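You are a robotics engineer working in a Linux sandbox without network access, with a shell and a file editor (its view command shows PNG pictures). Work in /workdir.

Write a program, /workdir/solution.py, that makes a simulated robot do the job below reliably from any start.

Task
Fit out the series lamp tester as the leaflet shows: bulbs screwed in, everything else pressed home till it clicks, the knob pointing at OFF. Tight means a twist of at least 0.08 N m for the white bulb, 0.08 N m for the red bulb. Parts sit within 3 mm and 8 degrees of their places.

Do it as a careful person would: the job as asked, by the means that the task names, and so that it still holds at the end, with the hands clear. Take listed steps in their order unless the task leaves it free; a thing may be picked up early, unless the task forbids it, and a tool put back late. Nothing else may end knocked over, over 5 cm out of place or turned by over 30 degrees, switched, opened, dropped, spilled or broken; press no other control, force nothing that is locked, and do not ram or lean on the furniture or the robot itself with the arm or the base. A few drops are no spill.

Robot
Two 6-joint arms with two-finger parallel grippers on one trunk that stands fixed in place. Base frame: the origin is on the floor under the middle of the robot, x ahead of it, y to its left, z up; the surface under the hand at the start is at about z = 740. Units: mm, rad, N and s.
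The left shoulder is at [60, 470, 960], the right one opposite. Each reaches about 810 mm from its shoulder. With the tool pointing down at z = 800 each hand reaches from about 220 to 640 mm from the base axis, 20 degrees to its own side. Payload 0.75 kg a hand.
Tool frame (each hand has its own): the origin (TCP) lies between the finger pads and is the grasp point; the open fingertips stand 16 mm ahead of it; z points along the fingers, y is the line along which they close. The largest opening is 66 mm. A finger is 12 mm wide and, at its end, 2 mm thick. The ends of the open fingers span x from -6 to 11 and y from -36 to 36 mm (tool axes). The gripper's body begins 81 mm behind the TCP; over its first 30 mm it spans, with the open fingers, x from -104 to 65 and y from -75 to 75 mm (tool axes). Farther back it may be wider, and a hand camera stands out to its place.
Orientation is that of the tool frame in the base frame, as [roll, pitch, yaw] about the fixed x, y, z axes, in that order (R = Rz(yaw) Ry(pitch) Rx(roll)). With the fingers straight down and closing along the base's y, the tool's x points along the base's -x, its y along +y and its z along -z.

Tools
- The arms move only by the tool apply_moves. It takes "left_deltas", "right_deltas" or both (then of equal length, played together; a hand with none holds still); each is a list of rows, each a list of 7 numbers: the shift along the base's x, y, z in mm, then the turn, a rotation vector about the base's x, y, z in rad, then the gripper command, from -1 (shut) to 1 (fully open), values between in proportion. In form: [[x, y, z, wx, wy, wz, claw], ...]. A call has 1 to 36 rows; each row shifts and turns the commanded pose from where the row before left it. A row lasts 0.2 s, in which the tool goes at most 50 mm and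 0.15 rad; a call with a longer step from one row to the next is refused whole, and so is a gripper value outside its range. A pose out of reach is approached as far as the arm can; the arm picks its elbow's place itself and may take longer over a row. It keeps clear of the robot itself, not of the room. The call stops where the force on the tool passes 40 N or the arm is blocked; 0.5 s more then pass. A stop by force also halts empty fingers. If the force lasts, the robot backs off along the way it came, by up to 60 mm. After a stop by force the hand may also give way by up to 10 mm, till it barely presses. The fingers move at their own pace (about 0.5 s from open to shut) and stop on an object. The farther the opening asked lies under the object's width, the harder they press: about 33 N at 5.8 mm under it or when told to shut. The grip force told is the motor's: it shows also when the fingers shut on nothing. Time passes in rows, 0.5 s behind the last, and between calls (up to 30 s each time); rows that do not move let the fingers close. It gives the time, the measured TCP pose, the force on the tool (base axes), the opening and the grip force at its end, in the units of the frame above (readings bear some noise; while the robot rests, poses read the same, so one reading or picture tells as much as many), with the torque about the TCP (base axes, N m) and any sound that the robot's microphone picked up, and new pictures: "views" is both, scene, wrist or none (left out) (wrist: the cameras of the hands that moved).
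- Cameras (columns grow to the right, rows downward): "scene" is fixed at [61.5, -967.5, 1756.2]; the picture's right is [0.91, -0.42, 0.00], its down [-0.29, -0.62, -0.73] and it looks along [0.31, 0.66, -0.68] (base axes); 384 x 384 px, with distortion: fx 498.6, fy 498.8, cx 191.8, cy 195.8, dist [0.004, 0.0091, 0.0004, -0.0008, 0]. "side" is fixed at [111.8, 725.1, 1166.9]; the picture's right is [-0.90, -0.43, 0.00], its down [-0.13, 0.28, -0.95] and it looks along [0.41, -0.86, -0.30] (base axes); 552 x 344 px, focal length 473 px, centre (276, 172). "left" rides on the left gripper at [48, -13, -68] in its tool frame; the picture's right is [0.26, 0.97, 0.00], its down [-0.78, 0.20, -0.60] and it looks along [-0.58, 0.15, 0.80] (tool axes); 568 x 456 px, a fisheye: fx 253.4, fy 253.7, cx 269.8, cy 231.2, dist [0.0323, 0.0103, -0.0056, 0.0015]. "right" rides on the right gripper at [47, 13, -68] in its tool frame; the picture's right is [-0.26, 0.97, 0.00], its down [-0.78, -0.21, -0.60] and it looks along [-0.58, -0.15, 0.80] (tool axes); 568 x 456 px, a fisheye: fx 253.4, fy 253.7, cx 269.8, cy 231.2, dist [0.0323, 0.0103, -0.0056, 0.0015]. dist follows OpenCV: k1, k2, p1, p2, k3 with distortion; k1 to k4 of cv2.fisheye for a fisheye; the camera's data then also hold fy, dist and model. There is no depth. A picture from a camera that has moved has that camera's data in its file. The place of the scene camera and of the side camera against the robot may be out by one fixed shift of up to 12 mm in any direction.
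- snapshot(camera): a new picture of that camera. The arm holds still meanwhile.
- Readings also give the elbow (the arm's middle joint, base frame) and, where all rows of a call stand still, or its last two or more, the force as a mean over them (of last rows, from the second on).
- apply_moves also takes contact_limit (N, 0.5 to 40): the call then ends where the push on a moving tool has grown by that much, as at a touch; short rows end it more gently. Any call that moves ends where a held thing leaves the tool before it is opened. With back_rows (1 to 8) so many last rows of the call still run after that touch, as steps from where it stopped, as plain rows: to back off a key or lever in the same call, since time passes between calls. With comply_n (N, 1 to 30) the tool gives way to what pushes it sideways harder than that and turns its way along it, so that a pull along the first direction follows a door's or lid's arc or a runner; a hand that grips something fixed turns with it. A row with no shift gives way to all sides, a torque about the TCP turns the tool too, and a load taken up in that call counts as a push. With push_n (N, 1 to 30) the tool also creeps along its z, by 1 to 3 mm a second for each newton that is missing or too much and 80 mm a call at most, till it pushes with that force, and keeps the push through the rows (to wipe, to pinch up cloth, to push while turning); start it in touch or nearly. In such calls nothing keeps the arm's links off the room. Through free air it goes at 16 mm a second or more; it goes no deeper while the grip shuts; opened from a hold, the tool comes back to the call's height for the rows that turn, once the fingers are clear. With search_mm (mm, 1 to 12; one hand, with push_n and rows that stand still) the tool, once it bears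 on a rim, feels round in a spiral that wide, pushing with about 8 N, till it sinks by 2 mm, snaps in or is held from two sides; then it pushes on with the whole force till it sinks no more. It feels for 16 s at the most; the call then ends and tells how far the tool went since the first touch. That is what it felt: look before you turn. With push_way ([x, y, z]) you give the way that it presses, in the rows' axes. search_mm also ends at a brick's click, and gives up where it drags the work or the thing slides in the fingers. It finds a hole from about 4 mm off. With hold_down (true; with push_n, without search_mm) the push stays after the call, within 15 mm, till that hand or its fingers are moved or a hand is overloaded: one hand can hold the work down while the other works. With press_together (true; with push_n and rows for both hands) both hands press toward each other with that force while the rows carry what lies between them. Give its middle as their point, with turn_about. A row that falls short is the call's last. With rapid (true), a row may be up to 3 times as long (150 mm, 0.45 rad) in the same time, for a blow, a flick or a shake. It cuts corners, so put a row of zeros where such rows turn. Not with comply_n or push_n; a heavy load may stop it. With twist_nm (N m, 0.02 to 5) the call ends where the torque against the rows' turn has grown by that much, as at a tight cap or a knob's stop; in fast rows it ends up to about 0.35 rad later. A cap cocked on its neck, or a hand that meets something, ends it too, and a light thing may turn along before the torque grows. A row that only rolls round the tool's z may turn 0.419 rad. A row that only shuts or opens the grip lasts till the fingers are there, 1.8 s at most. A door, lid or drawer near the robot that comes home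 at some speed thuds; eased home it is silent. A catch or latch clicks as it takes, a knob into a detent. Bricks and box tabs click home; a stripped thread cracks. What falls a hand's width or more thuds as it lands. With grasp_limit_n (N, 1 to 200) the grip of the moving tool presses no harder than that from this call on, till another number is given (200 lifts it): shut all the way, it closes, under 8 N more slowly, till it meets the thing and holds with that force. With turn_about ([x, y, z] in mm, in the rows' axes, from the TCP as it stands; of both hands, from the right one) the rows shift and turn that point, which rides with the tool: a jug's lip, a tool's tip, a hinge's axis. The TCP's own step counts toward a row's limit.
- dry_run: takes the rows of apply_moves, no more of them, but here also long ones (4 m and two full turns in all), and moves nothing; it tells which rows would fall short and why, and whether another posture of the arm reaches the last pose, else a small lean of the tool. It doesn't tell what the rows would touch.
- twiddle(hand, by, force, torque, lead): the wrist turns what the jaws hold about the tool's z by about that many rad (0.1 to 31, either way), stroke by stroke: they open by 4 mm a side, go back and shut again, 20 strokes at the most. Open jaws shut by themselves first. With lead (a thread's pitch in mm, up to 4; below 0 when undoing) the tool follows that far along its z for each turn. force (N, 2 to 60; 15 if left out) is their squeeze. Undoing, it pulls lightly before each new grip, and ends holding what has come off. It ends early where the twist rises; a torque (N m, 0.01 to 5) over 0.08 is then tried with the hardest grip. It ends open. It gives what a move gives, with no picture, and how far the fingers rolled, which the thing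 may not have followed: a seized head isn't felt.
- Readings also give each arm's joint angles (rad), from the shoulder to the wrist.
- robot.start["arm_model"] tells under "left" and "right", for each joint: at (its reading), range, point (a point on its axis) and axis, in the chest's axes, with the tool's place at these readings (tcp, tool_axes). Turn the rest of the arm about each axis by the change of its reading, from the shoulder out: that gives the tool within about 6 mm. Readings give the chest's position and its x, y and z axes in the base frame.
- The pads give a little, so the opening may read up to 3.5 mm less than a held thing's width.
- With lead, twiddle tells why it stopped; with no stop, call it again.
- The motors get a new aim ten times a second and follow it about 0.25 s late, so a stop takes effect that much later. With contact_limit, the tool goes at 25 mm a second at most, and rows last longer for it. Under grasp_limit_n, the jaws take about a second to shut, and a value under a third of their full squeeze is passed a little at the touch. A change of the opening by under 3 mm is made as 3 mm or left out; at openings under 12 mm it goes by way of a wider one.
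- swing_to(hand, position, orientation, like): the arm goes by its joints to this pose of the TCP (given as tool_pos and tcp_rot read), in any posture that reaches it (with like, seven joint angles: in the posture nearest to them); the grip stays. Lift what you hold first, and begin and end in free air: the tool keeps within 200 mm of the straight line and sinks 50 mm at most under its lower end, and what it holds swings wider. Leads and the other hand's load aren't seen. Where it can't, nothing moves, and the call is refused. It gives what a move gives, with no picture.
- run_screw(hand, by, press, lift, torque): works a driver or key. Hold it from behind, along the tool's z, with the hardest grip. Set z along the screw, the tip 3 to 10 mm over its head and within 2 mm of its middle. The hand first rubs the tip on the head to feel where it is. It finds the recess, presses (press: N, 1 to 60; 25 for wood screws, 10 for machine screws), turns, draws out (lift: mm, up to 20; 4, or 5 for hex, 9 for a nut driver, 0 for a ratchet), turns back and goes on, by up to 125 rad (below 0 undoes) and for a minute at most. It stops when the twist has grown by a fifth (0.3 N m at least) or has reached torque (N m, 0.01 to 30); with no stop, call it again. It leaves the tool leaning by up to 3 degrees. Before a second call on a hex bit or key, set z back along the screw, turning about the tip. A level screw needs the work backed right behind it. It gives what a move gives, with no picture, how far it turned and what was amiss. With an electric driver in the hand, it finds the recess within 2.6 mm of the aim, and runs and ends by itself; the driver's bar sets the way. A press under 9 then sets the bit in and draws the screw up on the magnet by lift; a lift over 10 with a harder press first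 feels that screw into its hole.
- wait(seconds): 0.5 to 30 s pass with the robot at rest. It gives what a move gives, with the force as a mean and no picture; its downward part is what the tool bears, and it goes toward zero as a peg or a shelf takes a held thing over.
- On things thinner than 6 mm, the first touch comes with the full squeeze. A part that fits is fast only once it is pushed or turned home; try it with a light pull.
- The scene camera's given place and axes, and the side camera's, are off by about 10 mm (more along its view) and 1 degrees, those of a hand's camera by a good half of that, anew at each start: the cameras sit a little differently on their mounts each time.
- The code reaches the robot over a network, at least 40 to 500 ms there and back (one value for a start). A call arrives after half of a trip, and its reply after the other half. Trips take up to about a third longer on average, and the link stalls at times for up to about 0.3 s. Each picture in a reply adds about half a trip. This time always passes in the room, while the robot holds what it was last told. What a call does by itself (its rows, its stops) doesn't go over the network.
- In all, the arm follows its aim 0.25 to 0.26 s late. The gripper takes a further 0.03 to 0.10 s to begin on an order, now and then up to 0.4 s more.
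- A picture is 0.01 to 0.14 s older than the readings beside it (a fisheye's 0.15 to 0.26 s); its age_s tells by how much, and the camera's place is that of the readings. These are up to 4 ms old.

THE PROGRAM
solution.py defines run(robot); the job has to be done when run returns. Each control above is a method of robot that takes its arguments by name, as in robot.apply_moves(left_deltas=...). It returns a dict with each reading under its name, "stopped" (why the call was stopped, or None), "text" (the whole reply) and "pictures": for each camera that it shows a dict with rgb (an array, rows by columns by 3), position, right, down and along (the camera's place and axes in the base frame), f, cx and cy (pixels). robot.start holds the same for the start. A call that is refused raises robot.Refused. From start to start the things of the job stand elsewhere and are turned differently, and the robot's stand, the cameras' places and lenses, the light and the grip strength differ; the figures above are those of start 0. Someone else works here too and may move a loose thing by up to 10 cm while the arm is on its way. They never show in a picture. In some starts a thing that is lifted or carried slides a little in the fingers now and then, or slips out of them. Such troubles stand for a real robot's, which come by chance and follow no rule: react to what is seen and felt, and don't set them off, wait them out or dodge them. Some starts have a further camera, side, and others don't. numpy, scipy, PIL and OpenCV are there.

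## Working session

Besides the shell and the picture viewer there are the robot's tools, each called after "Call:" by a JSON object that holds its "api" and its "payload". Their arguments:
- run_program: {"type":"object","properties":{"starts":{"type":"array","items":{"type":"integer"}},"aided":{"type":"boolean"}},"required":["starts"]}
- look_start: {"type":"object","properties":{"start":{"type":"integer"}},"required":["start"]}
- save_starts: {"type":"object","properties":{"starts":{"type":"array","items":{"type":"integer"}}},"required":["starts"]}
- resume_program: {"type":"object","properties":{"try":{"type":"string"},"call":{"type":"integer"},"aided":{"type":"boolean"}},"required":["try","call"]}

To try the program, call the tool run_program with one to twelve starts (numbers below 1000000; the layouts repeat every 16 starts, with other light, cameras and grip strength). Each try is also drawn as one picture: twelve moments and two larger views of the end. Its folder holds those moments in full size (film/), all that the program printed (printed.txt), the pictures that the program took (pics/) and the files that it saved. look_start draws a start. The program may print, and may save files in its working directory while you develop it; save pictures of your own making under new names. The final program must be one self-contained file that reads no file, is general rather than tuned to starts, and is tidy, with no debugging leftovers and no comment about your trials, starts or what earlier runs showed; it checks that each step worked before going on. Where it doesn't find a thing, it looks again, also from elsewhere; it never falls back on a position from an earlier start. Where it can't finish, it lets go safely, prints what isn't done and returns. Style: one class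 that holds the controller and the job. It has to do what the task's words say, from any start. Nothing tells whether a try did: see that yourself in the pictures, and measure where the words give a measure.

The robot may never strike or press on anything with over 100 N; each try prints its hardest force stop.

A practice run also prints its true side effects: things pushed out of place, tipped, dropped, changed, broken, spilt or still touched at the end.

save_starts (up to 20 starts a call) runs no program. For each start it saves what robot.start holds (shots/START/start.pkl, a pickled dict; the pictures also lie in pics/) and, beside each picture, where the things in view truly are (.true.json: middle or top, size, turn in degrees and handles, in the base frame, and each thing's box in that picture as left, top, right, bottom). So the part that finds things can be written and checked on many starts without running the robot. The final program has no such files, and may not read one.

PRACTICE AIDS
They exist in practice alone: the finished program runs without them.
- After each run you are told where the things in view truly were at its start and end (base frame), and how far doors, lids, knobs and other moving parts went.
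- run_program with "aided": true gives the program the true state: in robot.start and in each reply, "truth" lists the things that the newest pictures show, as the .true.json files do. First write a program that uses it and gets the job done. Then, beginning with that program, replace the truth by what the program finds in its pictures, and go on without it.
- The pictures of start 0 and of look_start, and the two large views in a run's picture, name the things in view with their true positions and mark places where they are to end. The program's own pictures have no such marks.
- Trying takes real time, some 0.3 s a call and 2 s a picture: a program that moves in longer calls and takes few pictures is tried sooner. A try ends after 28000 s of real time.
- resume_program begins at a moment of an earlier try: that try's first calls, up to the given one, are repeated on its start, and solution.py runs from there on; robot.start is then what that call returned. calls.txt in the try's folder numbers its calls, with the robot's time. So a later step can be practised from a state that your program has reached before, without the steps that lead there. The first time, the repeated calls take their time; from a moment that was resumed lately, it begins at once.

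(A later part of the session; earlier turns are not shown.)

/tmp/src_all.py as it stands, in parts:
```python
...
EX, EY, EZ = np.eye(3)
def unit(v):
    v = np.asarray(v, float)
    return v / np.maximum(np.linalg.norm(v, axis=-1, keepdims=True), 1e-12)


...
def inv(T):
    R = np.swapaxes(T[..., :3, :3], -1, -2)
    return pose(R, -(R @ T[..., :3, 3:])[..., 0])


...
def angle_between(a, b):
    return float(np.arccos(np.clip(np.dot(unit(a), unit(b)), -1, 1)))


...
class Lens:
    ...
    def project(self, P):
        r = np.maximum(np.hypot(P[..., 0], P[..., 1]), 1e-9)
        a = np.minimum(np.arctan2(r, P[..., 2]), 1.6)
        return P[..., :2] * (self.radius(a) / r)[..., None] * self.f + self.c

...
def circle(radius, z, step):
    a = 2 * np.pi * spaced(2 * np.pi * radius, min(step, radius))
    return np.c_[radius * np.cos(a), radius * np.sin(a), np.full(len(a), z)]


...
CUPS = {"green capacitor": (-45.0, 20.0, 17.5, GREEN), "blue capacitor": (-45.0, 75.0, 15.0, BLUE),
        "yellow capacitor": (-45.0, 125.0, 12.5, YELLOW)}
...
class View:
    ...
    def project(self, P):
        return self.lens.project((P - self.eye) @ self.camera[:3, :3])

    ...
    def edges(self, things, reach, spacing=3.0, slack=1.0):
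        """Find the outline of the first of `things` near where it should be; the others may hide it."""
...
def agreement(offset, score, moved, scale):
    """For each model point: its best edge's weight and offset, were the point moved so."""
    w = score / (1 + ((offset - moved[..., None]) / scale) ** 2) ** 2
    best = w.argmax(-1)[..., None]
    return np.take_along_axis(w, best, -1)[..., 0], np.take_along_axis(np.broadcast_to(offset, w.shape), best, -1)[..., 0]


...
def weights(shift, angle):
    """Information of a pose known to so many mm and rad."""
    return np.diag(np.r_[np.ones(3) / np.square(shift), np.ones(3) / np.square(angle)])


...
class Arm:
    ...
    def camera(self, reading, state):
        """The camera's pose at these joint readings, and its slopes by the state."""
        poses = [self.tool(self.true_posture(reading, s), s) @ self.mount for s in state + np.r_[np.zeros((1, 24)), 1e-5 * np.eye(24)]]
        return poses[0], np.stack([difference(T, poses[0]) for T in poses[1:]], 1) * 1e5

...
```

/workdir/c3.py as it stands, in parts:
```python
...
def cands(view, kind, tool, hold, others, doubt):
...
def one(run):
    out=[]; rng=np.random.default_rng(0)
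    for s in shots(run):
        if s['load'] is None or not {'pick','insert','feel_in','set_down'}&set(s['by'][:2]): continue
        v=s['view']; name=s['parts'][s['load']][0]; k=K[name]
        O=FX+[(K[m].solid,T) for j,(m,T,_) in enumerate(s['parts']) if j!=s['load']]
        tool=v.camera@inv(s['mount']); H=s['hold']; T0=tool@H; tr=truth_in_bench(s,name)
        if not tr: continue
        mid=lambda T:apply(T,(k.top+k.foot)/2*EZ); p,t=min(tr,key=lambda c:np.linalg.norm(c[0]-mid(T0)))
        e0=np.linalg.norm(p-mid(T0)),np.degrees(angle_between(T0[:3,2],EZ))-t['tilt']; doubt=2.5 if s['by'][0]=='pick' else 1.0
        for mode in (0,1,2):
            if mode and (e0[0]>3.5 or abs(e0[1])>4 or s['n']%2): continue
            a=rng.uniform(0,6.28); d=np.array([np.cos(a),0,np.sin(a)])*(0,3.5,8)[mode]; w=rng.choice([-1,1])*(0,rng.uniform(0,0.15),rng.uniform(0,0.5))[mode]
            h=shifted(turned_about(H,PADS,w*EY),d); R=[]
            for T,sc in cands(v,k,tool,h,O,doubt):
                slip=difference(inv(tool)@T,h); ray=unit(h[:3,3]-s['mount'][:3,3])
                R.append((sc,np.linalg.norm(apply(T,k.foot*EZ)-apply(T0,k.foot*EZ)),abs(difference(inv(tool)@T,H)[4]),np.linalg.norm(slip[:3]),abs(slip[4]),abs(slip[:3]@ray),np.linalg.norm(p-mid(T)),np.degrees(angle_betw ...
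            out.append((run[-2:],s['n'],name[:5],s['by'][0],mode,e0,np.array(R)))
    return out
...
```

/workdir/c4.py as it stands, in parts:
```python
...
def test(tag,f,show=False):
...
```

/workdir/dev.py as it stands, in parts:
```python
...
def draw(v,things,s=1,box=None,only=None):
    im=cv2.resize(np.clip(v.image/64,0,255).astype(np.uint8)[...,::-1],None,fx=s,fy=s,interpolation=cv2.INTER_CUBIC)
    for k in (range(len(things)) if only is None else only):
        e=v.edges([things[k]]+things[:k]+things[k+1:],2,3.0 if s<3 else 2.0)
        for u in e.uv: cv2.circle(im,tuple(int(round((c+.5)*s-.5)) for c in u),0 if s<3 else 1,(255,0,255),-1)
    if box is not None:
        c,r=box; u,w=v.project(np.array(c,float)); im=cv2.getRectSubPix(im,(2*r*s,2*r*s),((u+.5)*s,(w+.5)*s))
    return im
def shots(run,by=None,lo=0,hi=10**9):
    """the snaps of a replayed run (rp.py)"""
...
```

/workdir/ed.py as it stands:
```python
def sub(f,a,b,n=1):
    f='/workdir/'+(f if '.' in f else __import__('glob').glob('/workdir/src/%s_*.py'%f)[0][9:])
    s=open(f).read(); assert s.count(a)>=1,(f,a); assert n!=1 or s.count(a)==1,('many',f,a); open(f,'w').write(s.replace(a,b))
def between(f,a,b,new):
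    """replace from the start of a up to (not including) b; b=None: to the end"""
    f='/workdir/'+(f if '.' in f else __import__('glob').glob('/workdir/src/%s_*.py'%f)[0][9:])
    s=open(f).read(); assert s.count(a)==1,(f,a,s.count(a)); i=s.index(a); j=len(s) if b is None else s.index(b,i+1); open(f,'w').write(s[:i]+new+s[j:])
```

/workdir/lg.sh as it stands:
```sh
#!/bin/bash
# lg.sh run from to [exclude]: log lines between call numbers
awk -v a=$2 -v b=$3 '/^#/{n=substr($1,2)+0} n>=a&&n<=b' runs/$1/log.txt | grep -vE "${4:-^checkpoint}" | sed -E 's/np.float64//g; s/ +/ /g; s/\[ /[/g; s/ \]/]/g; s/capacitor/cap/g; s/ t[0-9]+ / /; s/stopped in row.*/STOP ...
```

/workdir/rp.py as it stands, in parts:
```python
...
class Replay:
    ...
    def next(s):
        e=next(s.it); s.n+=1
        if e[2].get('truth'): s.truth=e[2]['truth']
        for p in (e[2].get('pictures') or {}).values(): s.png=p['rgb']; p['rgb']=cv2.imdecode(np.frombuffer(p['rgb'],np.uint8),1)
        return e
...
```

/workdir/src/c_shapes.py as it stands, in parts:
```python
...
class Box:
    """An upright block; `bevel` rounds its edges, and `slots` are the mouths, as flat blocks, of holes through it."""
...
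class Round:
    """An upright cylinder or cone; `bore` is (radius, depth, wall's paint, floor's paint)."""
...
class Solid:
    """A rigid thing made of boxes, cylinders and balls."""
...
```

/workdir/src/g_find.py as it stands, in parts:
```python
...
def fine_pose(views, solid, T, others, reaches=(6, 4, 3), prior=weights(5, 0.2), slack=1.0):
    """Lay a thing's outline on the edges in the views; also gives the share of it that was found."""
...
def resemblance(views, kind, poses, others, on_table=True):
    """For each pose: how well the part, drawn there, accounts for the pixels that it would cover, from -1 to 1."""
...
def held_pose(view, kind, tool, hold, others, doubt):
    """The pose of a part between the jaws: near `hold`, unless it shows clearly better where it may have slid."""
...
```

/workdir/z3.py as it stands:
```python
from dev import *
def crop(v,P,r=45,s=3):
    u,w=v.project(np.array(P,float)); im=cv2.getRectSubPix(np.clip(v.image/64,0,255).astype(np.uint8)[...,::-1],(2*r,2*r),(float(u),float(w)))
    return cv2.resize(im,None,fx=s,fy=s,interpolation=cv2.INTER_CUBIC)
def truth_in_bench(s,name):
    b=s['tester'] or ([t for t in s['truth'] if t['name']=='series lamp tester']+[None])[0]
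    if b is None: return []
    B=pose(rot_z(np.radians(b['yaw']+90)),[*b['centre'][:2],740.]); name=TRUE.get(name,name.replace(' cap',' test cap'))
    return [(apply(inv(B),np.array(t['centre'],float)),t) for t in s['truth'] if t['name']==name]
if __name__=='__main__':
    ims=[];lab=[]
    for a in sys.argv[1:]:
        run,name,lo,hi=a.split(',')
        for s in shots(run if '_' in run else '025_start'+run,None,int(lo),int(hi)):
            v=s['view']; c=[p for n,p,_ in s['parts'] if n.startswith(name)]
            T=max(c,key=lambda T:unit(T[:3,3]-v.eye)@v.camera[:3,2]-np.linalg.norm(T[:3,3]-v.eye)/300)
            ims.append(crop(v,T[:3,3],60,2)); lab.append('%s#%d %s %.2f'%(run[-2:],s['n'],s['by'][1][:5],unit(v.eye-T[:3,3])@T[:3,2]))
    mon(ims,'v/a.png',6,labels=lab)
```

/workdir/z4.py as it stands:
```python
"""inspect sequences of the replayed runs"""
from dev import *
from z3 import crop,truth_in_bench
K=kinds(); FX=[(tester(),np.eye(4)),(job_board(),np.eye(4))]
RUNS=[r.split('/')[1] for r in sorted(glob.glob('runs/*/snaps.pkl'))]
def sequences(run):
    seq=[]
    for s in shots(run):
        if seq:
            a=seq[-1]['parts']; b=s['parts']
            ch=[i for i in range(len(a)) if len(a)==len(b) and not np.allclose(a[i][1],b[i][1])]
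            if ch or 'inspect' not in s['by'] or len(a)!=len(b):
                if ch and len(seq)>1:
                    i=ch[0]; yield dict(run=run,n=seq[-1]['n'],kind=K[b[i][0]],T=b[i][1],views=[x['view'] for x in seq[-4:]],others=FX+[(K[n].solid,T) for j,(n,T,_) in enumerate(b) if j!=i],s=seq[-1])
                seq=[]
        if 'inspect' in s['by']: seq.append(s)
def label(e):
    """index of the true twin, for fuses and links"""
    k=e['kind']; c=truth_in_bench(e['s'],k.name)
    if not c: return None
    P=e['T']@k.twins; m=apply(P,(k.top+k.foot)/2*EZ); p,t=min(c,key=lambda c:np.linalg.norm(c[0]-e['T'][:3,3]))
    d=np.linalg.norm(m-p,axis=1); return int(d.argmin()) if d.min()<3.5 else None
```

```bash
cd /workdir; ./lg.sh 026_start46 258 300 'checkp' 170; echo; ./lg.sh 026_start45 318 345 'checkp|push' 150; echo;  ./lg.sh 026_start18 536 548 'checkp|push' 150; echo; ./lg.sh 026_start58 655 690 'checkp|push' 150
```

```text
#260 confirm [0.41 0.59 0.96 1.14] 0.47 0.57 (err [0. 0. -0.] tilt 1/0) | F [5. -2.3 -1.2] 65.9 
== link [-82. -45.] MB 297 cpu 57
#265 inspected [('link', 0.57)] (err [-0. 0. -0.] tilt 101/99) | F [-1.2 -2.6 0.8] 65.9 
#265 plan link 1.72 right [0.65 0.06 -0.76] [True] | F [-1.2 -2.6 0.8] 65.9 
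#267 before the grip [0.47 -0.14 -0.31 -0. 0.01 -0.01] 0.59 0.74 0.49 | F [1.9 2.9 -2.2] 45.8 
#270 at the grip [-0.22 0.18 0.01] 0.01 | F [-1.5 -2.1 2.] 45.8 
#271 gap 32.00 33 | F [-1.1 -1.4 2.2] 32.0 
#273 in hand [-1.27 -0.18 -0.71 -0. 0.05 -0.] 0.50 (err [-0. -3. 0.] tilt 97/99) | F [1. 2.5 -3.1] 32.0 
#275 in hand [-0.08 0.04 0.06 -0. 0.01 -0.] 0.53 (err [-0. 3. -0.] tilt 1/3) | F [-1.5 -4.5 0.9] 32.0 
#277 in hand [9.47 0.02 2.47 -0. 0.55 0.] 0.49 (err [11. 3. 7.] tilt 32/2) | F [-0.6 -2.3 0.9] 32.0 
#277 TROUBLE out of reach | F [-0.6 -2.3 0.9] 32.0 
#280 in hand [-6.75 -0.06 -5.21 0. 0.43 -0.] 0.35 (err [3. -5. -8.] tilt 56/115) | F [0.4 0.7 1.2] 32.0 
#282 set down [-190. -220. 7.54] [2.61 -5.37 33.2] | F [-2.7 -3.3 6.9] 32.0 STOP
#289 inspected [('link', 0.62)] (err [-1. 0. 1.] tilt 94/90) | F [-0.5 -1.6 0.3] 65.9 
#289 plan link 2.52 right [0.02 0.07 -1.] [False, False] | F [-0.5 -1.6 0.3] 65.9 
#291 before the grip [-0.2 -0.42 -0.28 -0. -0. -0.01] 0.65 0.67 0.36 | F [-2.1 -3.7 0.8] 45.8 
#295 at the grip [0.21 -0.17 0.78] 0.00 | F [-0.6 0.2 1.7] 45.8 
#296 gap 32.00 33 | F [-0.7 -0.6 2.1] 32.0 
#298 in hand [-1.26 -0.54 1.74 0.01 0.01 -0.] 0.37 (err [-2. 1. -1.] tilt 93/90) | F [0.1 0.2 -2.7] 32.0 
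#300 in hand [-0.02 0.24 -0.04 -0. 0. -0.] 0.65 (err [1. -0. -1.] tilt 91/87) | F [-0.6 -0.9 1.4] 32.0 

#324 inspected [('fuse', 0.38), ('white bulb', 0.0)] (err [-0. 0. -1.] tilt 90/90) | F [5.5 4.2 -1.] 66.0 
#324 plan fuse 1.19 right [-0.71 -0.03 -0.71] [True] | F [5.5 4.2 -1.] 66.0 
#326 before the grip [0.61 0.06 0.3 -0.01 0.01 -0.02] 0.60 -0.37 0.00 | F [1. 0.6 1.1] 35.0 
#326 TROUBLE it is no longer where it was | F [1. 0.6 1.1] 35.0 
#331 inspected [('fuse', 0.44), ('white bulb', 0.0)] (err [-0. 1. -0.] tilt 90/90) | F [3.4 5.6 -1.4] 66.0 
#331 plan fuse 1.19 right [-0.71 -0.02 -0.71] [True] | F [3.4 5.6 -1.4] 66.0 
#333 before the grip [0.59 -0.48 -0.01 -0. 0.01 -0.01] 0.62 -0.34 0.00 | F [-2.7 -2.1 1.1] 35.0 
#333 TROUBLE it is no longer where it was | F [-2.7 -2.1 1.1] 35.0 
#338 inspected [('fuse', 0.45), ('white bulb', 0.0)] (err [-0. 1. -0.] tilt 90/90) | F [3. 5. -0.9] 66.0 
#338 plan fuse 1.28 right [-0.61 -0.02 -0.79] [True] | F [3. 5. -0.9] 66.0 
#340 before the grip [0.12 0.02 -0.06 0. -0. 0.] 0.52 0.76 0.79 | F [-0.2 0.1 1.1] 35.0 
#342 at the grip [-0.01 0. -0.51] 0.00 | F [-3.8 -3.5 1.5] 35.0 
#343 gap 21.10 22 | F [-4.1 -3.7 1.7] 21.1 
#345 in hand [-0.64 0.53 -0.66 -0.01 0.01 -0.] 0.83 (err [0. 1. -0.] tilt 90/90) | F [0.4 -0. -3.] 21.1 

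#539 inspected [('yellow cap', 0.88)] (err [0. 1. -0.] tilt 91/90) | F [-3.4 3.3 0.5] 66.0 
#539 plan yellow cap 1.32 left [0.27 0.45 -0.85] [True] | F [-3.4 3.3 0.5] 66.0 
#542 before the grip [0. -0. -0. -0. 0. -0.] 0.00 -0.98 0.58 | F [-2. 4.9 1.] 38.0 
#542 TROUBLE it is no longer where it was | F [-2. 4.9 1.] 38.0 
#546 inspected [('yellow cap', 0.0)] ? (err [21. 1. 15.] tilt 31/90) | F [4.4 -3.4 -1.5] 66.0 
#548 inspected [('yellow cap', 0.0)] (err [20. 3. 15.] tilt 21/90) | F [4.1 -3.8 -1.5] 66.0 

#656 confirm [0.54 -0.25 0.32 0.] 0.54 0.78 (err [0. 0. -1.] tilt 0/0) | F [5.8 7.4 -0.6] 66.0 
== white bulb [52. 115.] MB 297 cpu 74
#661 inspected [('white bulb', 0.32)] (err [1. -2. -1.] tilt 78/78) | F [-9.6 2.8 0.5] 66.0 
#663 inspected [('white bulb', 0.31)] (err [1. -1. -1.] tilt 78/78) | F [6.1 -4.8 -1.8] 66.0 
#663 plan white bulb 3.23 left [0.65 -0.2 -0.73] [True, False] | F [6.1 -4.8 -1.8] 66.0 
#665 before the grip [0.14 0.47 -0.9 -0. 0.01 -0.01] 0.66 0.90 0.00 | F [0.9 -0.8 1.4] 58.1 
#667 at the grip [0.09 0.15 1.12] 0.01 | F [-6.8 4.7 2.3] 58.1 
#668 gap 43.70 45 | F [-6. 4.1 1.7] 43.7 
#670 in hand [0.83 -0.7 0.25 0. 0. 0.01] 0.00 (err [1. -1. -1.] tilt 79/78) | F [7.7 -5. -2.9] 43.7 
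#673 TROUBLE the tester is not where it was | F [1. -0.5 1.] 43.7 
#675 in hand [0.01 -0.03 0.2 0. 0. 0.] 0.77 (err [-0. 0. -0.] tilt 112/111) | F [-1. 2.6 0.5] 43.7 
#677 set down [-190. 75. 22.4] [0.04 -1.42 -1.06] | F [0.5 -1.4 2.4] 43.7 
#684 inspected [('white bulb', 0.9)] (err [0. 1. -1.] tilt 78/78) | F [0.3 -0.4 1.2] 65.5 
#684 plan white bulb 1.22 left [0.44 0.32 -0.84] [True] | F [0.3 -0.4 1.2] 65.5 
#686 before the grip [-0.1 -0.07 0. 0. -0. 0.] 0.73 0.94 0.54 | F [-2.2 6.1 1.] 57.6 
#689 at the grip [0.55 -0.67 -1.41] 0.00 | F [0.7 -2.5 -1.8] 57.6 
#690 gap 42.70 45 | F [1. -3.1 -0.6] 42.7 
```

```bash
cd /workdir; cat > c2.py <<'E'
"""c2.py RUN:N ... in-hand pictures: as held / fitted"""
from z4 import *
ims=[];lab=[]
for a in sys.argv[1:]:
    run,n=a.split(':'); n=int(n); run=[r for r in RUNS if r.endswith('start'+run)][-1]
    s=next(shots(run,None,n,n)); v=s['view']
    if s['load'] is None:
        ims+=[cv2.resize(draw(v,FX,1,None,[])[28:428,84:484],(300,300))]*2; lab+=[a,'']; continue
    name=s['parts'][s['load']][0]; k=K[name]
    O=FX+[(K[m].solid,T) for j,(m,T,_) in enumerate(s['parts']) if j!=s['load']]
    tool=v.camera@inv(s['mount']); T0=tool@s['hold']; T=held_pose(v,k,tool,s['hold'],O,2.5 if s['by'][0]=='pick' else 1)
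    for U in (T0,T):
        f=fine_pose([v],k.solid,U,O,(3,),weights(.01,.0001),2.0)[1]; r=resemblance([v],k,U[None],O,False)[0]
        im=cv2.resize((255*(np.clip(v.image/64,0,255)/255)**0.7).astype(np.uint8)[...,::-1],None,fx=1.5,fy=1.5,interpolation=cv2.INTER_CUBIC)
        for u in v.edges([(k.solid,U)]+O,2,3.0).uv: cv2.circle(im,tuple(int(round(c*1.5)) for c in u),1,(255,0,255),-1)
        u,w=v.project(T0[:3,3]); ims.append(cv2.getRectSubPix(im,(300,300),(u*1.5,w*1.5))); lab.append('%s f%.2f r%.2f'%(a,f,r))
mon(ims,'v/a.png',4,labels=lab)
E
python3 c2.py 46:275 46:277 46:280 45:326;  for a in "44 528 546" "47 132 151" "47 298 318" "47 494 513" "18 392 411"; do set -- $a; ./lg.sh 026_start$1 $2 $3 'checkp|push|before|at the grip' 110; echo; done
```

```text
#529 in hand [0.07 0.08 -0.13 -0.01 -0.01 -0.] 0.66 (err [-8. -7. -5.] tilt 0/30) | F [5.5 -2.2 -1.1] 28.4 
#531 touch [1.6 0.29 12.13] | F [1. 0.3 4.9] 28.4 
#532 wiggled [-3.57 -3.95 10.17] | F [0.3 -1.6 6.1] 28.4 
#533 wiggled [-4.3 -5.73 9.56] | F [-1.6 -1.3 4.2] 28.4 
#534 wiggled [-3.78 -4.43 10.27] | F [-1. -1.1 3.8] 28.4 
#537 in hand [0.04 0.03 -0.6 -0. 0. -0.] 0.64 (err [-8. -8. -4.] tilt 0/30) | F [1.5 -0.9 -2.5] 28.4 
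#540 touch [1.85 0.72 12.92] | F [-0.1 0.2 4.9] 28.4 
#541 wiggled [-0.45 -1.83 11.88] | F [-3.6 1. 6.2] 28.4 
#542 wiggled [-2.75 -4.02 11.05] | F [-1.9 -0.7 8.6] 28.4 
#543 wiggled [-3.09 -4.32 10.96] | F [-3.3 -0.2 6.] 28.4 
#544 TROUBLE it didn't find its socket | F [0.8 -1.6 -0.8] 28.4 

#133 in hand [-1.18 -0.08 0.05 0.02 -0.01 0.02] 0.68 (err [-0. -1. -2.] tilt 4/1 yaw 102/101) | F [-0. -0. -3.
#136 in hand [0.01 -0.05 -0.05 0. -0.01 0.] 0.58 (err [-1. 0. -2.] tilt 0/3 yaw -1/-2) | F [-4.2 -3.1 0.4] 29.
#138 in hand [-0. 0. 0.1 0. 0. 0.] 0.58 (err [-0. 0. -2.] tilt 0/3 yaw 0/-1) | F [0.4 0.3 1.3] 29.6 
#139 touch [1.32 2.16 12.51] | F [-1. -0.4 6.4] 29.6 
#140 wiggled [-0.14 1.07 12.18] | F [-0.8 -0.4 7.9] 29.6 
#141 wiggled [1.49 0.71 12.36] | F [-1.5 -1.3 7.2] 29.6 
#142 wiggled [0.17 1.37 12.36] | F [-0.6 -0. 8.7] 29.6 
#145 in hand [-0.01 -0.01 -0.05 0. -0.01 0.] 0.58 (err [-1. -0. -2.] tilt 0/4 yaw 0/-1) | F [0.6 0.3 -2.5] 29.
#146 touch [2.35 1.91 12.37] | F [-0.1 -0.3 6.1] 29.6 
#147 wiggled [1.8 1.68 12.28] | F [-0.5 -1.2 4.4] 29.6 
#148 wiggled [1.69 1.88 12.2] | F [-0.1 -0.4 6.1] 29.6 
#149 wiggled [0.94 1.78 12.18] | F [1.4 0.8 7.9] 29.6 
#150 TROUBLE it didn't find its socket | F [1.1 0.5 -1.] 29.6 

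#300 in hand [-0.01 0.07 -0.27 -0.01 0. 0.] 0.51 (err [1. 1. -1.] tilt 1/1) | F [-1.6 -3.3 1.2] 32.5 
#302 in hand [0.28 0.1 0. -0. -0.02 -0.] 0.50 (err [1. 0. -1.] tilt 1/2) | F [-0.4 0.8 1.6] 32.5 
#305 touch [0.72 -0.37 13.23] | F [-0.6 -2. 3.5] 32.5 
#306 wiggled [-0.47 4.96 13.47] | F [-0.4 0.8 1.4] 32.2 
#307 wiggled [-1.37 4.51 13.1] | F [0.5 1. 1.3] 31.9 
#308 wiggled [-1.9 3.74 13.47] | F [0.4 0.8 1.5] 31.9 
#311 in hand [-0.01 0.09 0.11 -0. -0. 0.] 0.49 (err [0. 0. -1.] tilt 0/1) | F [1.4 3.3 -3.3] 31.9 
#313 touch [0.47 -0.15 12.84] | F [-2.8 -3.8 6.] 31.9 
#314 wiggled [2.4 5.21 12.69] | F [1.9 1.7 2.6] 31.9 
#315 wiggled [2.26 3.19 12.51] | F [2.6 3.1 0.9] 31.9 
#316 wiggled [2.17 4.91 11.61] | F [2.2 2.7 1.2] 31.9 
#317 TROUBLE it didn't find its socket | F [-1. -3.2 -0.2] 31.9 

#496 in hand [0.39 -0.09 0.75 0. 0.03 0.] 0.51 (err [-1. -2. -1.] tilt 1/7) | F [-5.2 4.7 0.4] 33.3 
#498 in hand [0.05 -0.03 0.24 0.01 0.01 0.] 0.51 (err [-1. -3. -1.] tilt 1/8) | F [-0.6 0.5 1.] 33.1 
#499 touch [-0.36 0.56 12.25] | F [-7.6 7. 4.3] 33.1 
#500 wiggled [-2.62 -3.8 10.86] | F [-2.5 1.1 2.3] 33.1 
#501 wiggled [-3.64 -5.05 10.38] | F [0.5 -2.7 1.6] 33.1 
#502 wiggled [-3.76 -4.58 9.42] | F [-2.4 -0.3 2.] 33.1 
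#505 in hand [-0.07 0.06 -1.25 0. 0.04 0.] 0.52 (err [-2. -2. 0.] tilt 2/5) | F [3.6 -3.4 -2.8] 33.1 
#508 touch [-1.63 -1.25 12.67] | F [0.3 0.5 4.1] 33.1 
#509 wiggled [-3.71 -4.68 9.94] | F [1.3 -2.5 2.6] 33.1 
#510 wiggled [-3.85 -4.5 10.07] | F [2.2 -3.3 2.4] 33.1 
#511 wiggled [-4.01 -4.01 10.29] | F [-1.1 -0.1 2.3] 33.1 
#512 TROUBLE it didn't find its socket | F [0.2 0.2 -0.4] 33.1 

#392 in hand [-0.06 0.06 -0. 0. 0. -0.] 0.38 (err [-1. -0. -1.] tilt 1/21) | F [1.2 -0.1 1.] 58.7 
#394 in hand [0.43 -0.03 0.15 0. -0.01 0.] 0.39 (err [-1. -0. -2.] tilt 0/21) | F [1.1 -0.6 1.2] 58.7 
#397 touch [1.85 0.09 17.78] | F [-2.2 -2.4 10.6] 58.7 
#398 wiggled [1.81 1.49 17.58] | F [-3.1 -0.9 9.6] 58.7 
#399 wiggled [2.07 2.3 17.69] | F [2.8 -1.5 10.4] 58.7 
#400 wiggled [-1.75 1.7 15.7] | F [-4.6 -2.6 9.3] 58.7 
#403 in hand [0.08 0. 0.15 -0. -0. -0.] 0.38 (err [-1. 0. -2.] tilt 0/20) | F [5.8 1.7 -2.6] 58.7 
#406 touch [-1.63 1.54 15.47] | F [-8.2 -3.7 9.6] 58.7 
#407 wiggled [-1.02 2.52 15.5] | F [-3.6 -1.5 8.6] 58.7 
#408 wiggled [-0.66 3.37 15.42] | F [-3.7 -1.5 8.4] 58.7 
#409 wiggled [-2.86 4.66 13.79] | F [-5.7 -1.1 7.8] 58.7 
#410 TROUBLE it didn't find its socket | F [-1.8 -0.3 -0.1] 58.7 
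```

View /workdir/v/a.png

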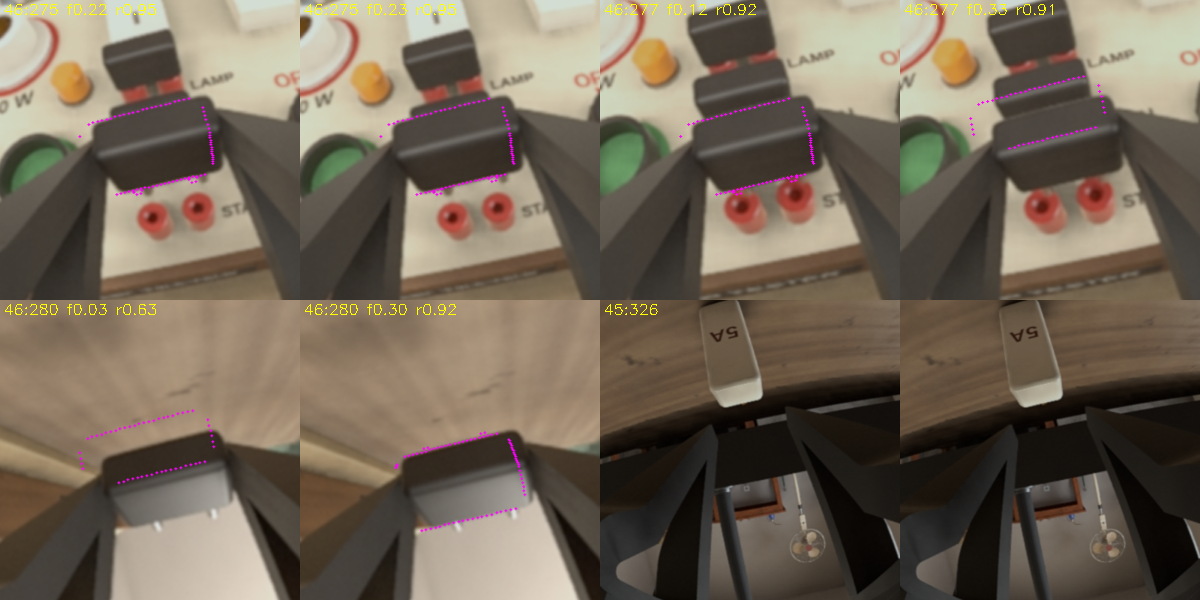

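```bash
cd /workdir; ./lg.sh 026_start44 512 529 'checkp|push' 120; python3 - <<'E'
from ed import *
sub('c3.py','''            for T,sc in cands(v,k,tool,h,O,doubt):''','''            CA=cands(v,k,tool,h,O,doubt); cover=resemblance([v],k,np.array([T for T,_ in CA]),O)
            for (T,sc),cv in zip(CA,cover):''')
sub('c3.py',"np.degrees(angle_between(T[:3,2],EZ))-t['tilt']))","np.degrees(angle_between(T[:3,2],EZ))-t['tilt'],cv))")
sub('c3.py',"doubt=2.5 if s['by'][0]=='pick' else 1.0","doubt=2.5 if s['by'][0]=='pick' else 1.0")
sub('c3.py',"out.append((run[-2:]","out.append((run[2]+'/'+run[-2:]")
E
time python3 c3.py
cat >> c4.py <<'E'
def rule2(a,b,ray,least,g,veto=-9):
    def f(R):
        sc=R[:,0]/(1+0.01*(R[:,3]+25*R[:,4])+ray*R[:,5]); sc[2:]*=(R[2:,0]>least)*(R[2:,8]-R[:2,8].max()>veto); sc[0]=R[0,0]*a+b; sc[1]=(R[1,0]*a+b-0.01); return sc+g*R[:,8]
    return f
print()
for p in ((1.2,0.03,0.03,0.2,0),(1.2,0.03,0.03,0.2,0.5),(1.2,0.03,0.03,0.2,1),(1.2,0.03,0.03,0.2,0,-0.05),(1.2,0.03,0.03,0.2,0,0),(1.2,0.06,0.03,0.2,1),(1.2,0.06,0.03,0.2,0.5),(1.2,0.06,0.02,0.2,2),(1.2,0.03,0.03,0.2,0.5,-0.08)): test(p,rule2(*p),p==(1.2,0.03,0.03,0.2,0.5))
E
python3 c4.py | tail -10 | sed 's/np.int64//g'
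```

```text
#515 inspected [('blue cap', 0.91)] (err [0. -1. -1.] tilt 90/90) | F [3.5 -1. -1.5] 65.8 
#515 plan blue cap 1.28 left [0.01 -0.71 -0.7] [True] | F [3.5 -1. -1.5] 65.8 
#517 before the grip [0.22 0.38 -0.12 0.01 0. -0.01] 0.40 0.57 0.43 | F [0.5 0. 1.4] 42.8 
#522 at the grip [0.99 1.01 -0.41] 0.01 | F [-0.2 0.6 -2.2] 42.8 
#523 gap 28.40 30 | F [0. 0.5 -0.4] 28.4 
#525 in hand [0.23 0.86 -1.73 -0.01 0.01 -0.01] 0.43 (err [-0. 2. -1.] tilt 89/90) | F [2. 1.3 -3.] 28.4 
#527 in hand [7.58 0.17 8.06 -0.01 0.52 -0.01] 0.52 (err [-7. -8. 1.] tilt 29/1) | F [-4.1 1.3 0.6] 28.4 
#529 in hand [0.07 0.08 -0.13 -0.01 -0.01 -0.] 0.66 (err [-8. -7. -5.] tilt 0/30) | F [5.5 -2.2 -1.1] 28.4 
1820

(1.2, 0.03, 0.03, 0.2, 0) [860, 432, 432] [16, 109, 183] [(3), (39), (129)] moved wrong 63 / 96 
(1.2, 0.03, 0.03, 0.2, 0.5) [860, 432, 432] [14, 109, 172] [(2), (43), (117)] moved wrong 63 / 96 ['4/37#353 link 6 5/2 0.36>0.08', '4/39#310 link 5 4/5 0.37>0.16', '4/39#393 fuse 6 4/3 0.38>0.26', '5/34#309 link 1 4/4 0.50>0.16', '5/34#588 green 0 4/1 0.42>0.42', '5/36#243 link 0 4/4 0.40>0.40', '5/36#450 blue  0 4/1 0.61>0.61', '5/38#354 fuse 1 5/7 0.32>0.12', '5/41#91 lens 6 4/0 0.36>0.13', '5/42#120 knob 0 1/9 0.66>0.66', '6/44#527 blue  9 24/30 0.49>0.27', '6/46#448 green 6 3/1 0.33>0.19', '6/47#493 green 1 4/6 0.21>0.14', '6/59#369 fuse 0 3/1 0.68>0.68']
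(1.2, 0.03, 0.03, 0.2, 1) [860, 432, 432] [20, 111, 164] [(7), (46), (109)] moved wrong 65 / 96 
(1.2, 0.03, 0.03, 0.2, 0, -0.05) [860, 432, 432] [14, 109, 188] [(2), (40), (135)] moved wrong 63 / 96 
(1.2, 0.03, 0.03, 0.2, 0, 0) [860, 432, 432] [12, 118, 192] [(3), (50), (139)] moved wrong 64 / 96 
(1.2, 0.06, 0.03, 0.2, 1) [860, 432, 432] [16, 114, 170] [(5), (47), (116)] moved wrong 63 / 96 
(1.2, 0.06, 0.03, 0.2, 0.5) [860, 432, 432] [11, 114, 176] [(1), (43), (122)] moved wrong 63 / 96 
(1.2, 0.06, 0.02, 0.2, 2) [860, 432, 432] [27, 116, 156] [(16), (52), (109)] moved wrong 64 / 96 
(1.2, 0.03, 0.03, 0.2, 0.5, -0.08) [860, 432, 432] [13, 110, 174] [(2), (45), (120)] moved wrong 63 / 96 
real	3m0.662s
user	5m56.785s
sys	0m0.995s
```

```bash
cd /workdir; cat > c7.py <<'E'
from z4 import *
ims=[];lab=[]
for run,n in (('026_start44',525),('026_start44',527),('026_start47',493),('025_start35',645)):
    s=next(shots(run,None,n,n)); v=s['view']; name=s['parts'][s['load']][0]; k=K[name]
    O=FX+[(K[m].solid,T) for j,(m,T,_) in enumerate(s['parts']) if j!=s['load']]
    tool=v.camera@inv(s['mount']); T0=tool@s['hold']; T=held_pose(v,k,tool,s['hold'],O,1)
    for U in (T0,T):
        e=v.edges([(k.solid,U)]+O,3,2.5,2.0); w=agreement(e.offset,e.score,np.zeros(len(e.P)),1.5)[0]
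        im=cv2.resize((255*(np.clip(v.image/64,0,255)/255)**0.7).astype(np.uint8)[...,::-1],None,fx=1.5,fy=1.5,interpolation=cv2.INTER_CUBIC)
        for u,x in zip(e.uv,w): cv2.circle(im,tuple(int(round(c*1.5)) for c in u),1,(0,255,0) if x>0.3 else (255,0,255),-1)
        u,x=v.project(T0[:3,3]); ims.append(cv2.getRectSubPix(im,(300,300),(u*1.5,x*1.5-30))); lab.append('%s n%d sum%.0f'%(n,len(w),w.sum()))
mon(ims,'v/a.png',4,labels=lab)
E
python3 c7.py
```

```text
(no output)
```

View /workdir/v/a.png

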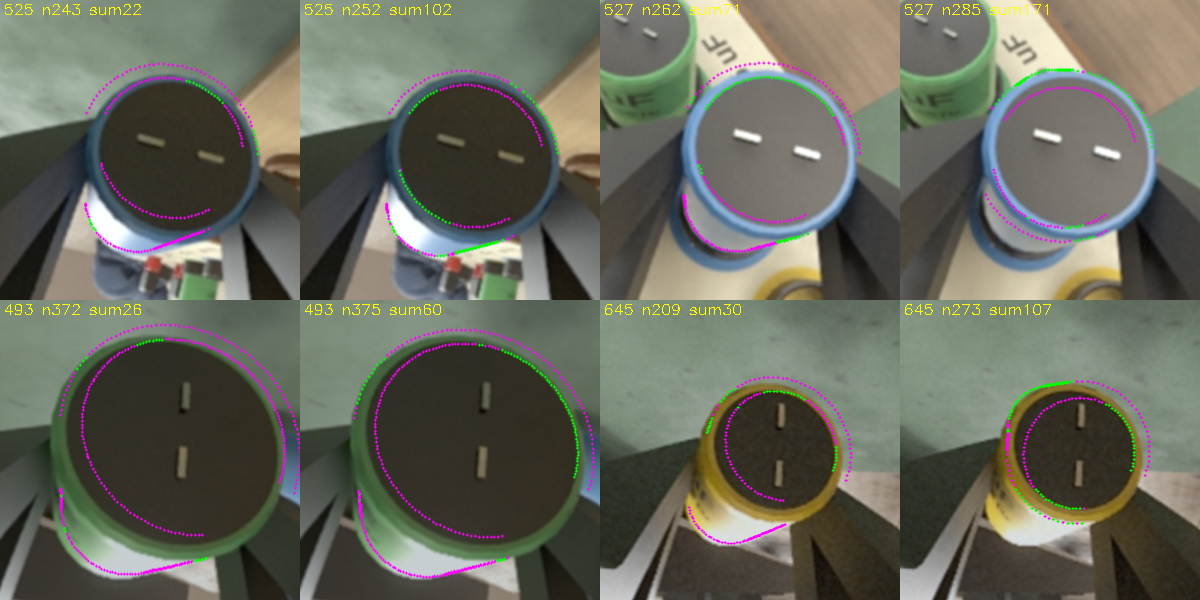

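```bash
cd /workdir; sed -n '/^class Round/,/^class Ball/p' src/c_shapes.py | head -70; cat > c8.py <<'E'
from z4 import *
from multiprocessing import Pool
import itertools
def model(r,paint,zt,c,d,h=0.05): return Solid([Round(0,0,-25.3,zt-c,r,paint)]+([Round(0,0,zt-c,zt,r,paint,r-c)] if c else [])+[Round(0,0,zt,zt+h,r-d,BAKELITE)])
G=[(zt,c,d) for zt in(24.3,25.3) for c in (0,0.7,1.3) for d in (1.0,1.5,2.0,2.8) if d>c]
def one(run):
    out=[]
    for s in shots(run):
        if s['load'] is None or s['by'][0] not in('pick','sight_tester') or 'feel_in' in s['by']: continue
        name=s['parts'][s['load']][0]
        if 'cap' not in name: continue
        v=s['view']; k=K[name]; _,_,r,paint=CUPS[name]; O=FX+[(K[m].solid,T) for j,(m,T,_) in enumerate(s['parts']) if j!=s['load']]
        tool=v.camera@inv(s['mount']); T0=tool@s['hold']
        if unit(v.eye-T0[:3,3])@T0[:3,2]<0.5: continue
        out.append((name,[fine_pose([v],model(r,paint,*g),T0,O,(12,6,3),weights(1.5,0.03),2.0)[1] for g in G]))
    return out
with Pool(2) as p: R=sum(p.map(one,RUNS,1),[])
print(G)
for n in CUPS: a=np.array([x for m,x in R if m==n]); print(n,len(a),a.mean(0).round(2))
E
time python3 c8.py
```

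```text
class Round:
    """An upright cylinder or cone; `bore` is (radius, depth, wall's paint, floor's paint)."""

    def __init__(self, x, y, z0, z1, radius, paint, top_radius=None, bore=None):
        self.centre = np.array([x, y, (z0 + z1) / 2])
        self.half, self.paint, self.bore = (z1 - z0) / 2, paint, bore
        self.radii = (radius, radius if top_radius is None else top_radius)
        self.mean, self.slope = np.mean(self.radii), (self.radii[1] - radius) / (z1 - z0)
        self.reach = np.hypot(max(self.radii), self.half)

    def hit(self, eye, rays):
        e, (dx, dy, dz) = eye - self.centre, rays.T
        dz = np.where(np.abs(dz) < 1e-9, 1e-9, dz)
        r = self.mean + self.slope * e[2]
        a = dx * dx + dy * dy - (self.slope * dz) ** 2
        a = np.where(np.abs(a) < 1e-12, 1e-12, a)
        b = e[0] * dx + e[1] * dy - r * self.slope * dz
        disc = b * b - a * (e[0] ** 2 + e[1] ** 2 - r * r)
        side = (-b - np.sqrt(np.maximum(disc, 0))) / a
        t = np.where((disc > 0) & (side > 0) & (np.abs(e[2] + side * dz) <= self.half), side, np.inf)
        up = int(e[2] > 0)
        cap = ((2 * up - 1) * self.half - e[2]) / dz
        off = np.hypot(e[0] + cap * dx, e[1] + cap * dy)
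        on_cap = (off <= self.radii[up]) & (cap > 0) & (abs(e[2]) > self.half)
        t = np.where(on_cap, cap, t)
        paint = np.full(len(rays), self.paint)
        if self.bore and up:
            radius, depth, wall, floor = self.bore
            down = (self.half - depth - e[2]) / dz
            on_floor = np.hypot(e[0] + down * dx, e[1] + down * dy) < radius
            paint = np.where(on_cap & (off < radius), np.where(on_floor, floor, wall), paint)
        return t, paint

    def outline(self, eye, step):
        e = eye - self.centre
        rings = [(self.radii[1], self.half)] + ([(self.radii[0], -self.half)] if self.half > 0.3 else [])
        if self.bore:
            rings += [(self.bore[0], self.half), (self.bore[0], self.half - self.bore[1])]
        points, ways = [], []
        for r, z in rings:
            a = 2 * np.pi * spaced(2 * np.pi * r, step)
            points.append(self.centre + np.c_[r * np.cos(a), r * np.sin(a), np.full(len(a), z)])
            ways.append(np.c_[-np.sin(a), np.cos(a), 0 * a])
        c = (self.mean + self.slope * e[2]) / max(np.hypot(e[0], e[1]), 1e-6)
        if abs(c) < 1 and self.half > 0.9:
            z = (2 * spaced(2 * self.half, step) - 1) * self.half
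            for a in np.arctan2(e[1], e[0]) + np.array([-1, 1]) * np.arccos(c):
                out = np.array([np.cos(a), np.sin(a), 0])
                points.append(self.centre + np.outer(self.mean + self.slope * z, out) + np.outer(z, EZ))
                ways.append(np.tile(unit(EZ + self.slope * out), (len(z), 1)))
        return points, ways

    def distance(self, P):
        p = P - self.centre
        z = np.clip(p[..., 2], -self.half, self.half)
        dr, dz = np.hypot(p[..., 0], p[..., 1]) - self.mean - self.slope * z, np.abs(p[..., 2]) - self.half
        distance = np.hypot(np.maximum(dr, 0), np.maximum(dz, 0)) + np.minimum(np.maximum(dr, dz), 0)
        if self.bore:
            return np.maximum(distance, np.minimum(self.bore[0] - np.hypot(p[..., 0], p[..., 1]), p[..., 2] - self.half + self.bore[1]))
        return distance

    def skin(self, step):
        rings = [(self.mean + self.slope * z, z) for z in np.linspace(-self.half, self.half, int(2 * self.half / step) + 2)]
        for r, z in zip(self.radii, (-self.half, self.half)):
            rings += [(inner, z) for inner in np.arange(r - step, 0, -step)]
        return self.centre + np.concatenate([circle(r, z, step) for r, z in rings])


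class Ball:
[(24.3, 0, 1.0), (24.3, 0, 1.5), (24.3, 0, 2.0), (24.3, 0, 2.8), (24.3, 0.7, 1.0), (24.3, 0.7, 1.5), (24.3, 0.7, 2.0), (24.3, 0.7, 2.8), (24.3, 1.3, 1.5), (24.3, 1.3, 2.0), (24.3, 1.3, 2.8), (25.3, 0, 1.0), (25.3, 0, 1.5), (25.3, 0, 2.0), (25.3, 0, 2.8), (25.3, 0.7, 1.0), (25.3, 0.7, 1.5), (25.3, 0.7, 2.0), (25.3, 0.7, 2.8), (25.3, 1.3, 1.5), (25.3, 1.3, 2.0), (25.3, 1.3, 2.8)]
green capacitor 28 [0.38 0.47 0.45 0.35 0.35 0.45 0.52 0.36 0.41 0.53 0.36 0.37 0.46 0.46 0.36 0.35 0.45 0.52 0.36 0.4  0.53 0.37]
blue capacitor 18 [0.46 0.59 0.57 0.44 0.43 0.55 0.65 0.46 0.51 0.62 0.47 0.47 0.58 0.58 0.44 0.45 0.55 0.64 0.46 0.51 0.62 0.49]
yellow capacitor 28 [0.41 0.53 0.55 0.41 0.39 0.49 0.59 0.42 0.44 0.56 0.4  0.41 0.52 0.55 0.41 0.38 0.48 0.59 0.43 0.43 0.56 0.43]
real	0m23.777s
user	0m45.538s
sys	0m0.871s
```

```bash
cd /workdir; sed -n '/^class Box/,/^class Round/p' src/c_shapes.py | head -60; cat > c9.py <<'E'
from z4 import *
from multiprocessing import Pool
M={'link':(lambda a,b,c,r,pr,pl:[Box(0,0,-c/2,c/2,a,b,BAKELITE,r)]+[Round(0,y,-pl,-c/2,pr,STEEL) for y in(-9.5,9.5)],[12.7,32.7,23.7,2.4,1.4,25.5],[.5,.5,.5,.8,.4,1]),
'fuse':(lambda a,b,c,r,w,l:[Box(0,0,-c/2,c/2,a,b,CHINA,r)]+[Box(x,0,-l,-c/2,w,1.6,BRASS) for x in(-18,18)],[55.9,21.8,22,2.6,9.9,22.8],[.5,.5,.5,.8,.6,.8]),
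'knob':(lambda r0,r1,h,c:[Round(0,0,-8.9,h-c,r0,BAKELITE,r1)]+[Round(0,0,h-c,h,r1,BAKELITE,r1-c)]+[Box(8.2,0,h,h+.4,12.5,2.8,STEEL)],[16,15.4,8.9,0.7],[.4,.4,.5,.6]),
'lens':(lambda r,z1,z2,r2:[Round(0,0,-6.7,z1,r,ORANGE),Round(0,0,z1,z2,r,ORANGE,r2)],[9,6.7,9.9,5.5],[.3,.8,.6,.8])}
name=sys.argv[1]; D=[]
for run in RUNS[4:]:
    for s in shots(run):
        if s['load'] is None or s['parts'][s['load']][0]!=name or s['n']%(2 if name in('link','fuse') else 1): continue
        v=s['view']; v.raw=None; O=FX+[(K[m].solid,T) for j,(m,T,_) in enumerate(s['parts']) if j!=s['load']]
        if 'feel_in' in s['by']: continue
        D.append((v,v.camera@inv(s['mount'])@s['hold'],O))
D=D[:60]
def f(p): S=Solid(M[name][0](*p)); return np.mean([fine_pose([v],S,T,O,(10,5,3),weights(1.5,0.03),2.0)[1] for v,T,O in D])
p=np.array(M[name][1],float); best=f(p); print(name,len(D),'%.3f'%best,end=' ')
for sc in (1,1,0.5):
    for i,st in enumerate(M[name][2]):
        for sg in (1,-1):
            q=p.copy(); q[i]+=sg*st*sc
            if q[i]>0 and (x:=f(q))>best+0.003: p,best=q,x; break
print(p,'%.3f'%best)
E
(python3 c9.py link; python3 c9.py lens) > /tmp/c90 2>&1 & (python3 c9.py fuse; python3 c9.py knob) > /tmp/c91 2>&1; wait; cat /tmp/c90 /tmp/c91
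```

```text
class Box:
    """An upright block; `bevel` rounds its edges, and `slots` are the mouths, as flat blocks, of holes through it."""

    def __init__(self, x, y, z0, z1, size_x, size_y, paint, bevel=0.0, slots=()):
        self.centre = np.array([x, y, (z0 + z1) / 2])
        self.half = np.array([size_x, size_y, z1 - z0]) / 2
        self.paint, self.bevel, self.slots, self.reach = paint, bevel, slots, np.linalg.norm(self.half)

    def hit(self, eye, rays):
        d = np.where(np.abs(rays) < 1e-9, 1e-9, rays)
        mid, span = (self.centre - eye) / d, self.half / np.abs(d)
        near, far = (mid - span).max(1), (mid + span).min(1)
        ok = (near <= far) & (near > 0)
        if self.bevel:
            p = eye + rays * np.where(ok, (near + far) / 2, 0)[:, None]
            ok &= self.distance(p) < 0.1
        return np.where(ok, near, np.inf), np.full(len(rays), self.paint)

    def outline(self, eye, step):
        points, ways = [], []
        core = self.half - self.bevel
        e = eye - self.centre
        for a in range(3):
            if core[a] < 0.3:
                continue
            b, c = (a + 1) % 3, (a + 2) % 3
            for sb, sc in ((1, 1), (1, -1), (-1, 1), (-1, -1)):
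                if (sb * e[b] > self.half[b]) == (sc * e[c] > self.half[c]):
                    continue
                t = spaced(2 * core[a], step)
                p = np.zeros((len(t), 3))
                p[:, a], p[:, b], p[:, c] = (2 * t - 1) * core[a], sb * core[b], sc * core[c]
                out = unit(np.cross(np.eye(3)[a], p[0] - e))
                out *= np.sign(out[b] * sb + out[c] * sc)
                points.append(self.centre + p + self.bevel * out)
                ways.append(np.tile(np.eye(3)[a], (len(t), 1)))
        return points, ways

    def distance(self, P):
        d = np.abs(P - self.centre) - (self.half - self.bevel)
        distance = np.linalg.norm(np.maximum(d, 0), axis=-1) + np.minimum(d.max(-1), 0) - self.bevel
        for slot in self.slots:
            distance = np.maximum(distance, (slot.half - np.abs(P - slot.centre))[..., :2].min(-1))
        return distance

    def skin(self, step):
        p = np.stack(combinations(*[np.linspace(-h, h, int(2 * h / step) + 2) for h in self.half]), -1)
        p = p[(np.abs(p) > self.half - 1e-6).any(1)]
        core = np.clip(p, self.bevel - self.half, self.half - self.bevel)
        return self.centre + core + self.bevel * unit(p - core)


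class Round:
link 60 0.420 [12.7 32.7 23.7  2.4  1.8 25.5] 0.432
lens 56 0.482 [9.  7.1 9.9 6.3] 0.492
fuse 60 0.482 [55.65 21.8  22.    2.6   9.9  22.8 ] 0.485
knob 35 0.572 [16.  15.4  8.9  0.7] 0.572
```

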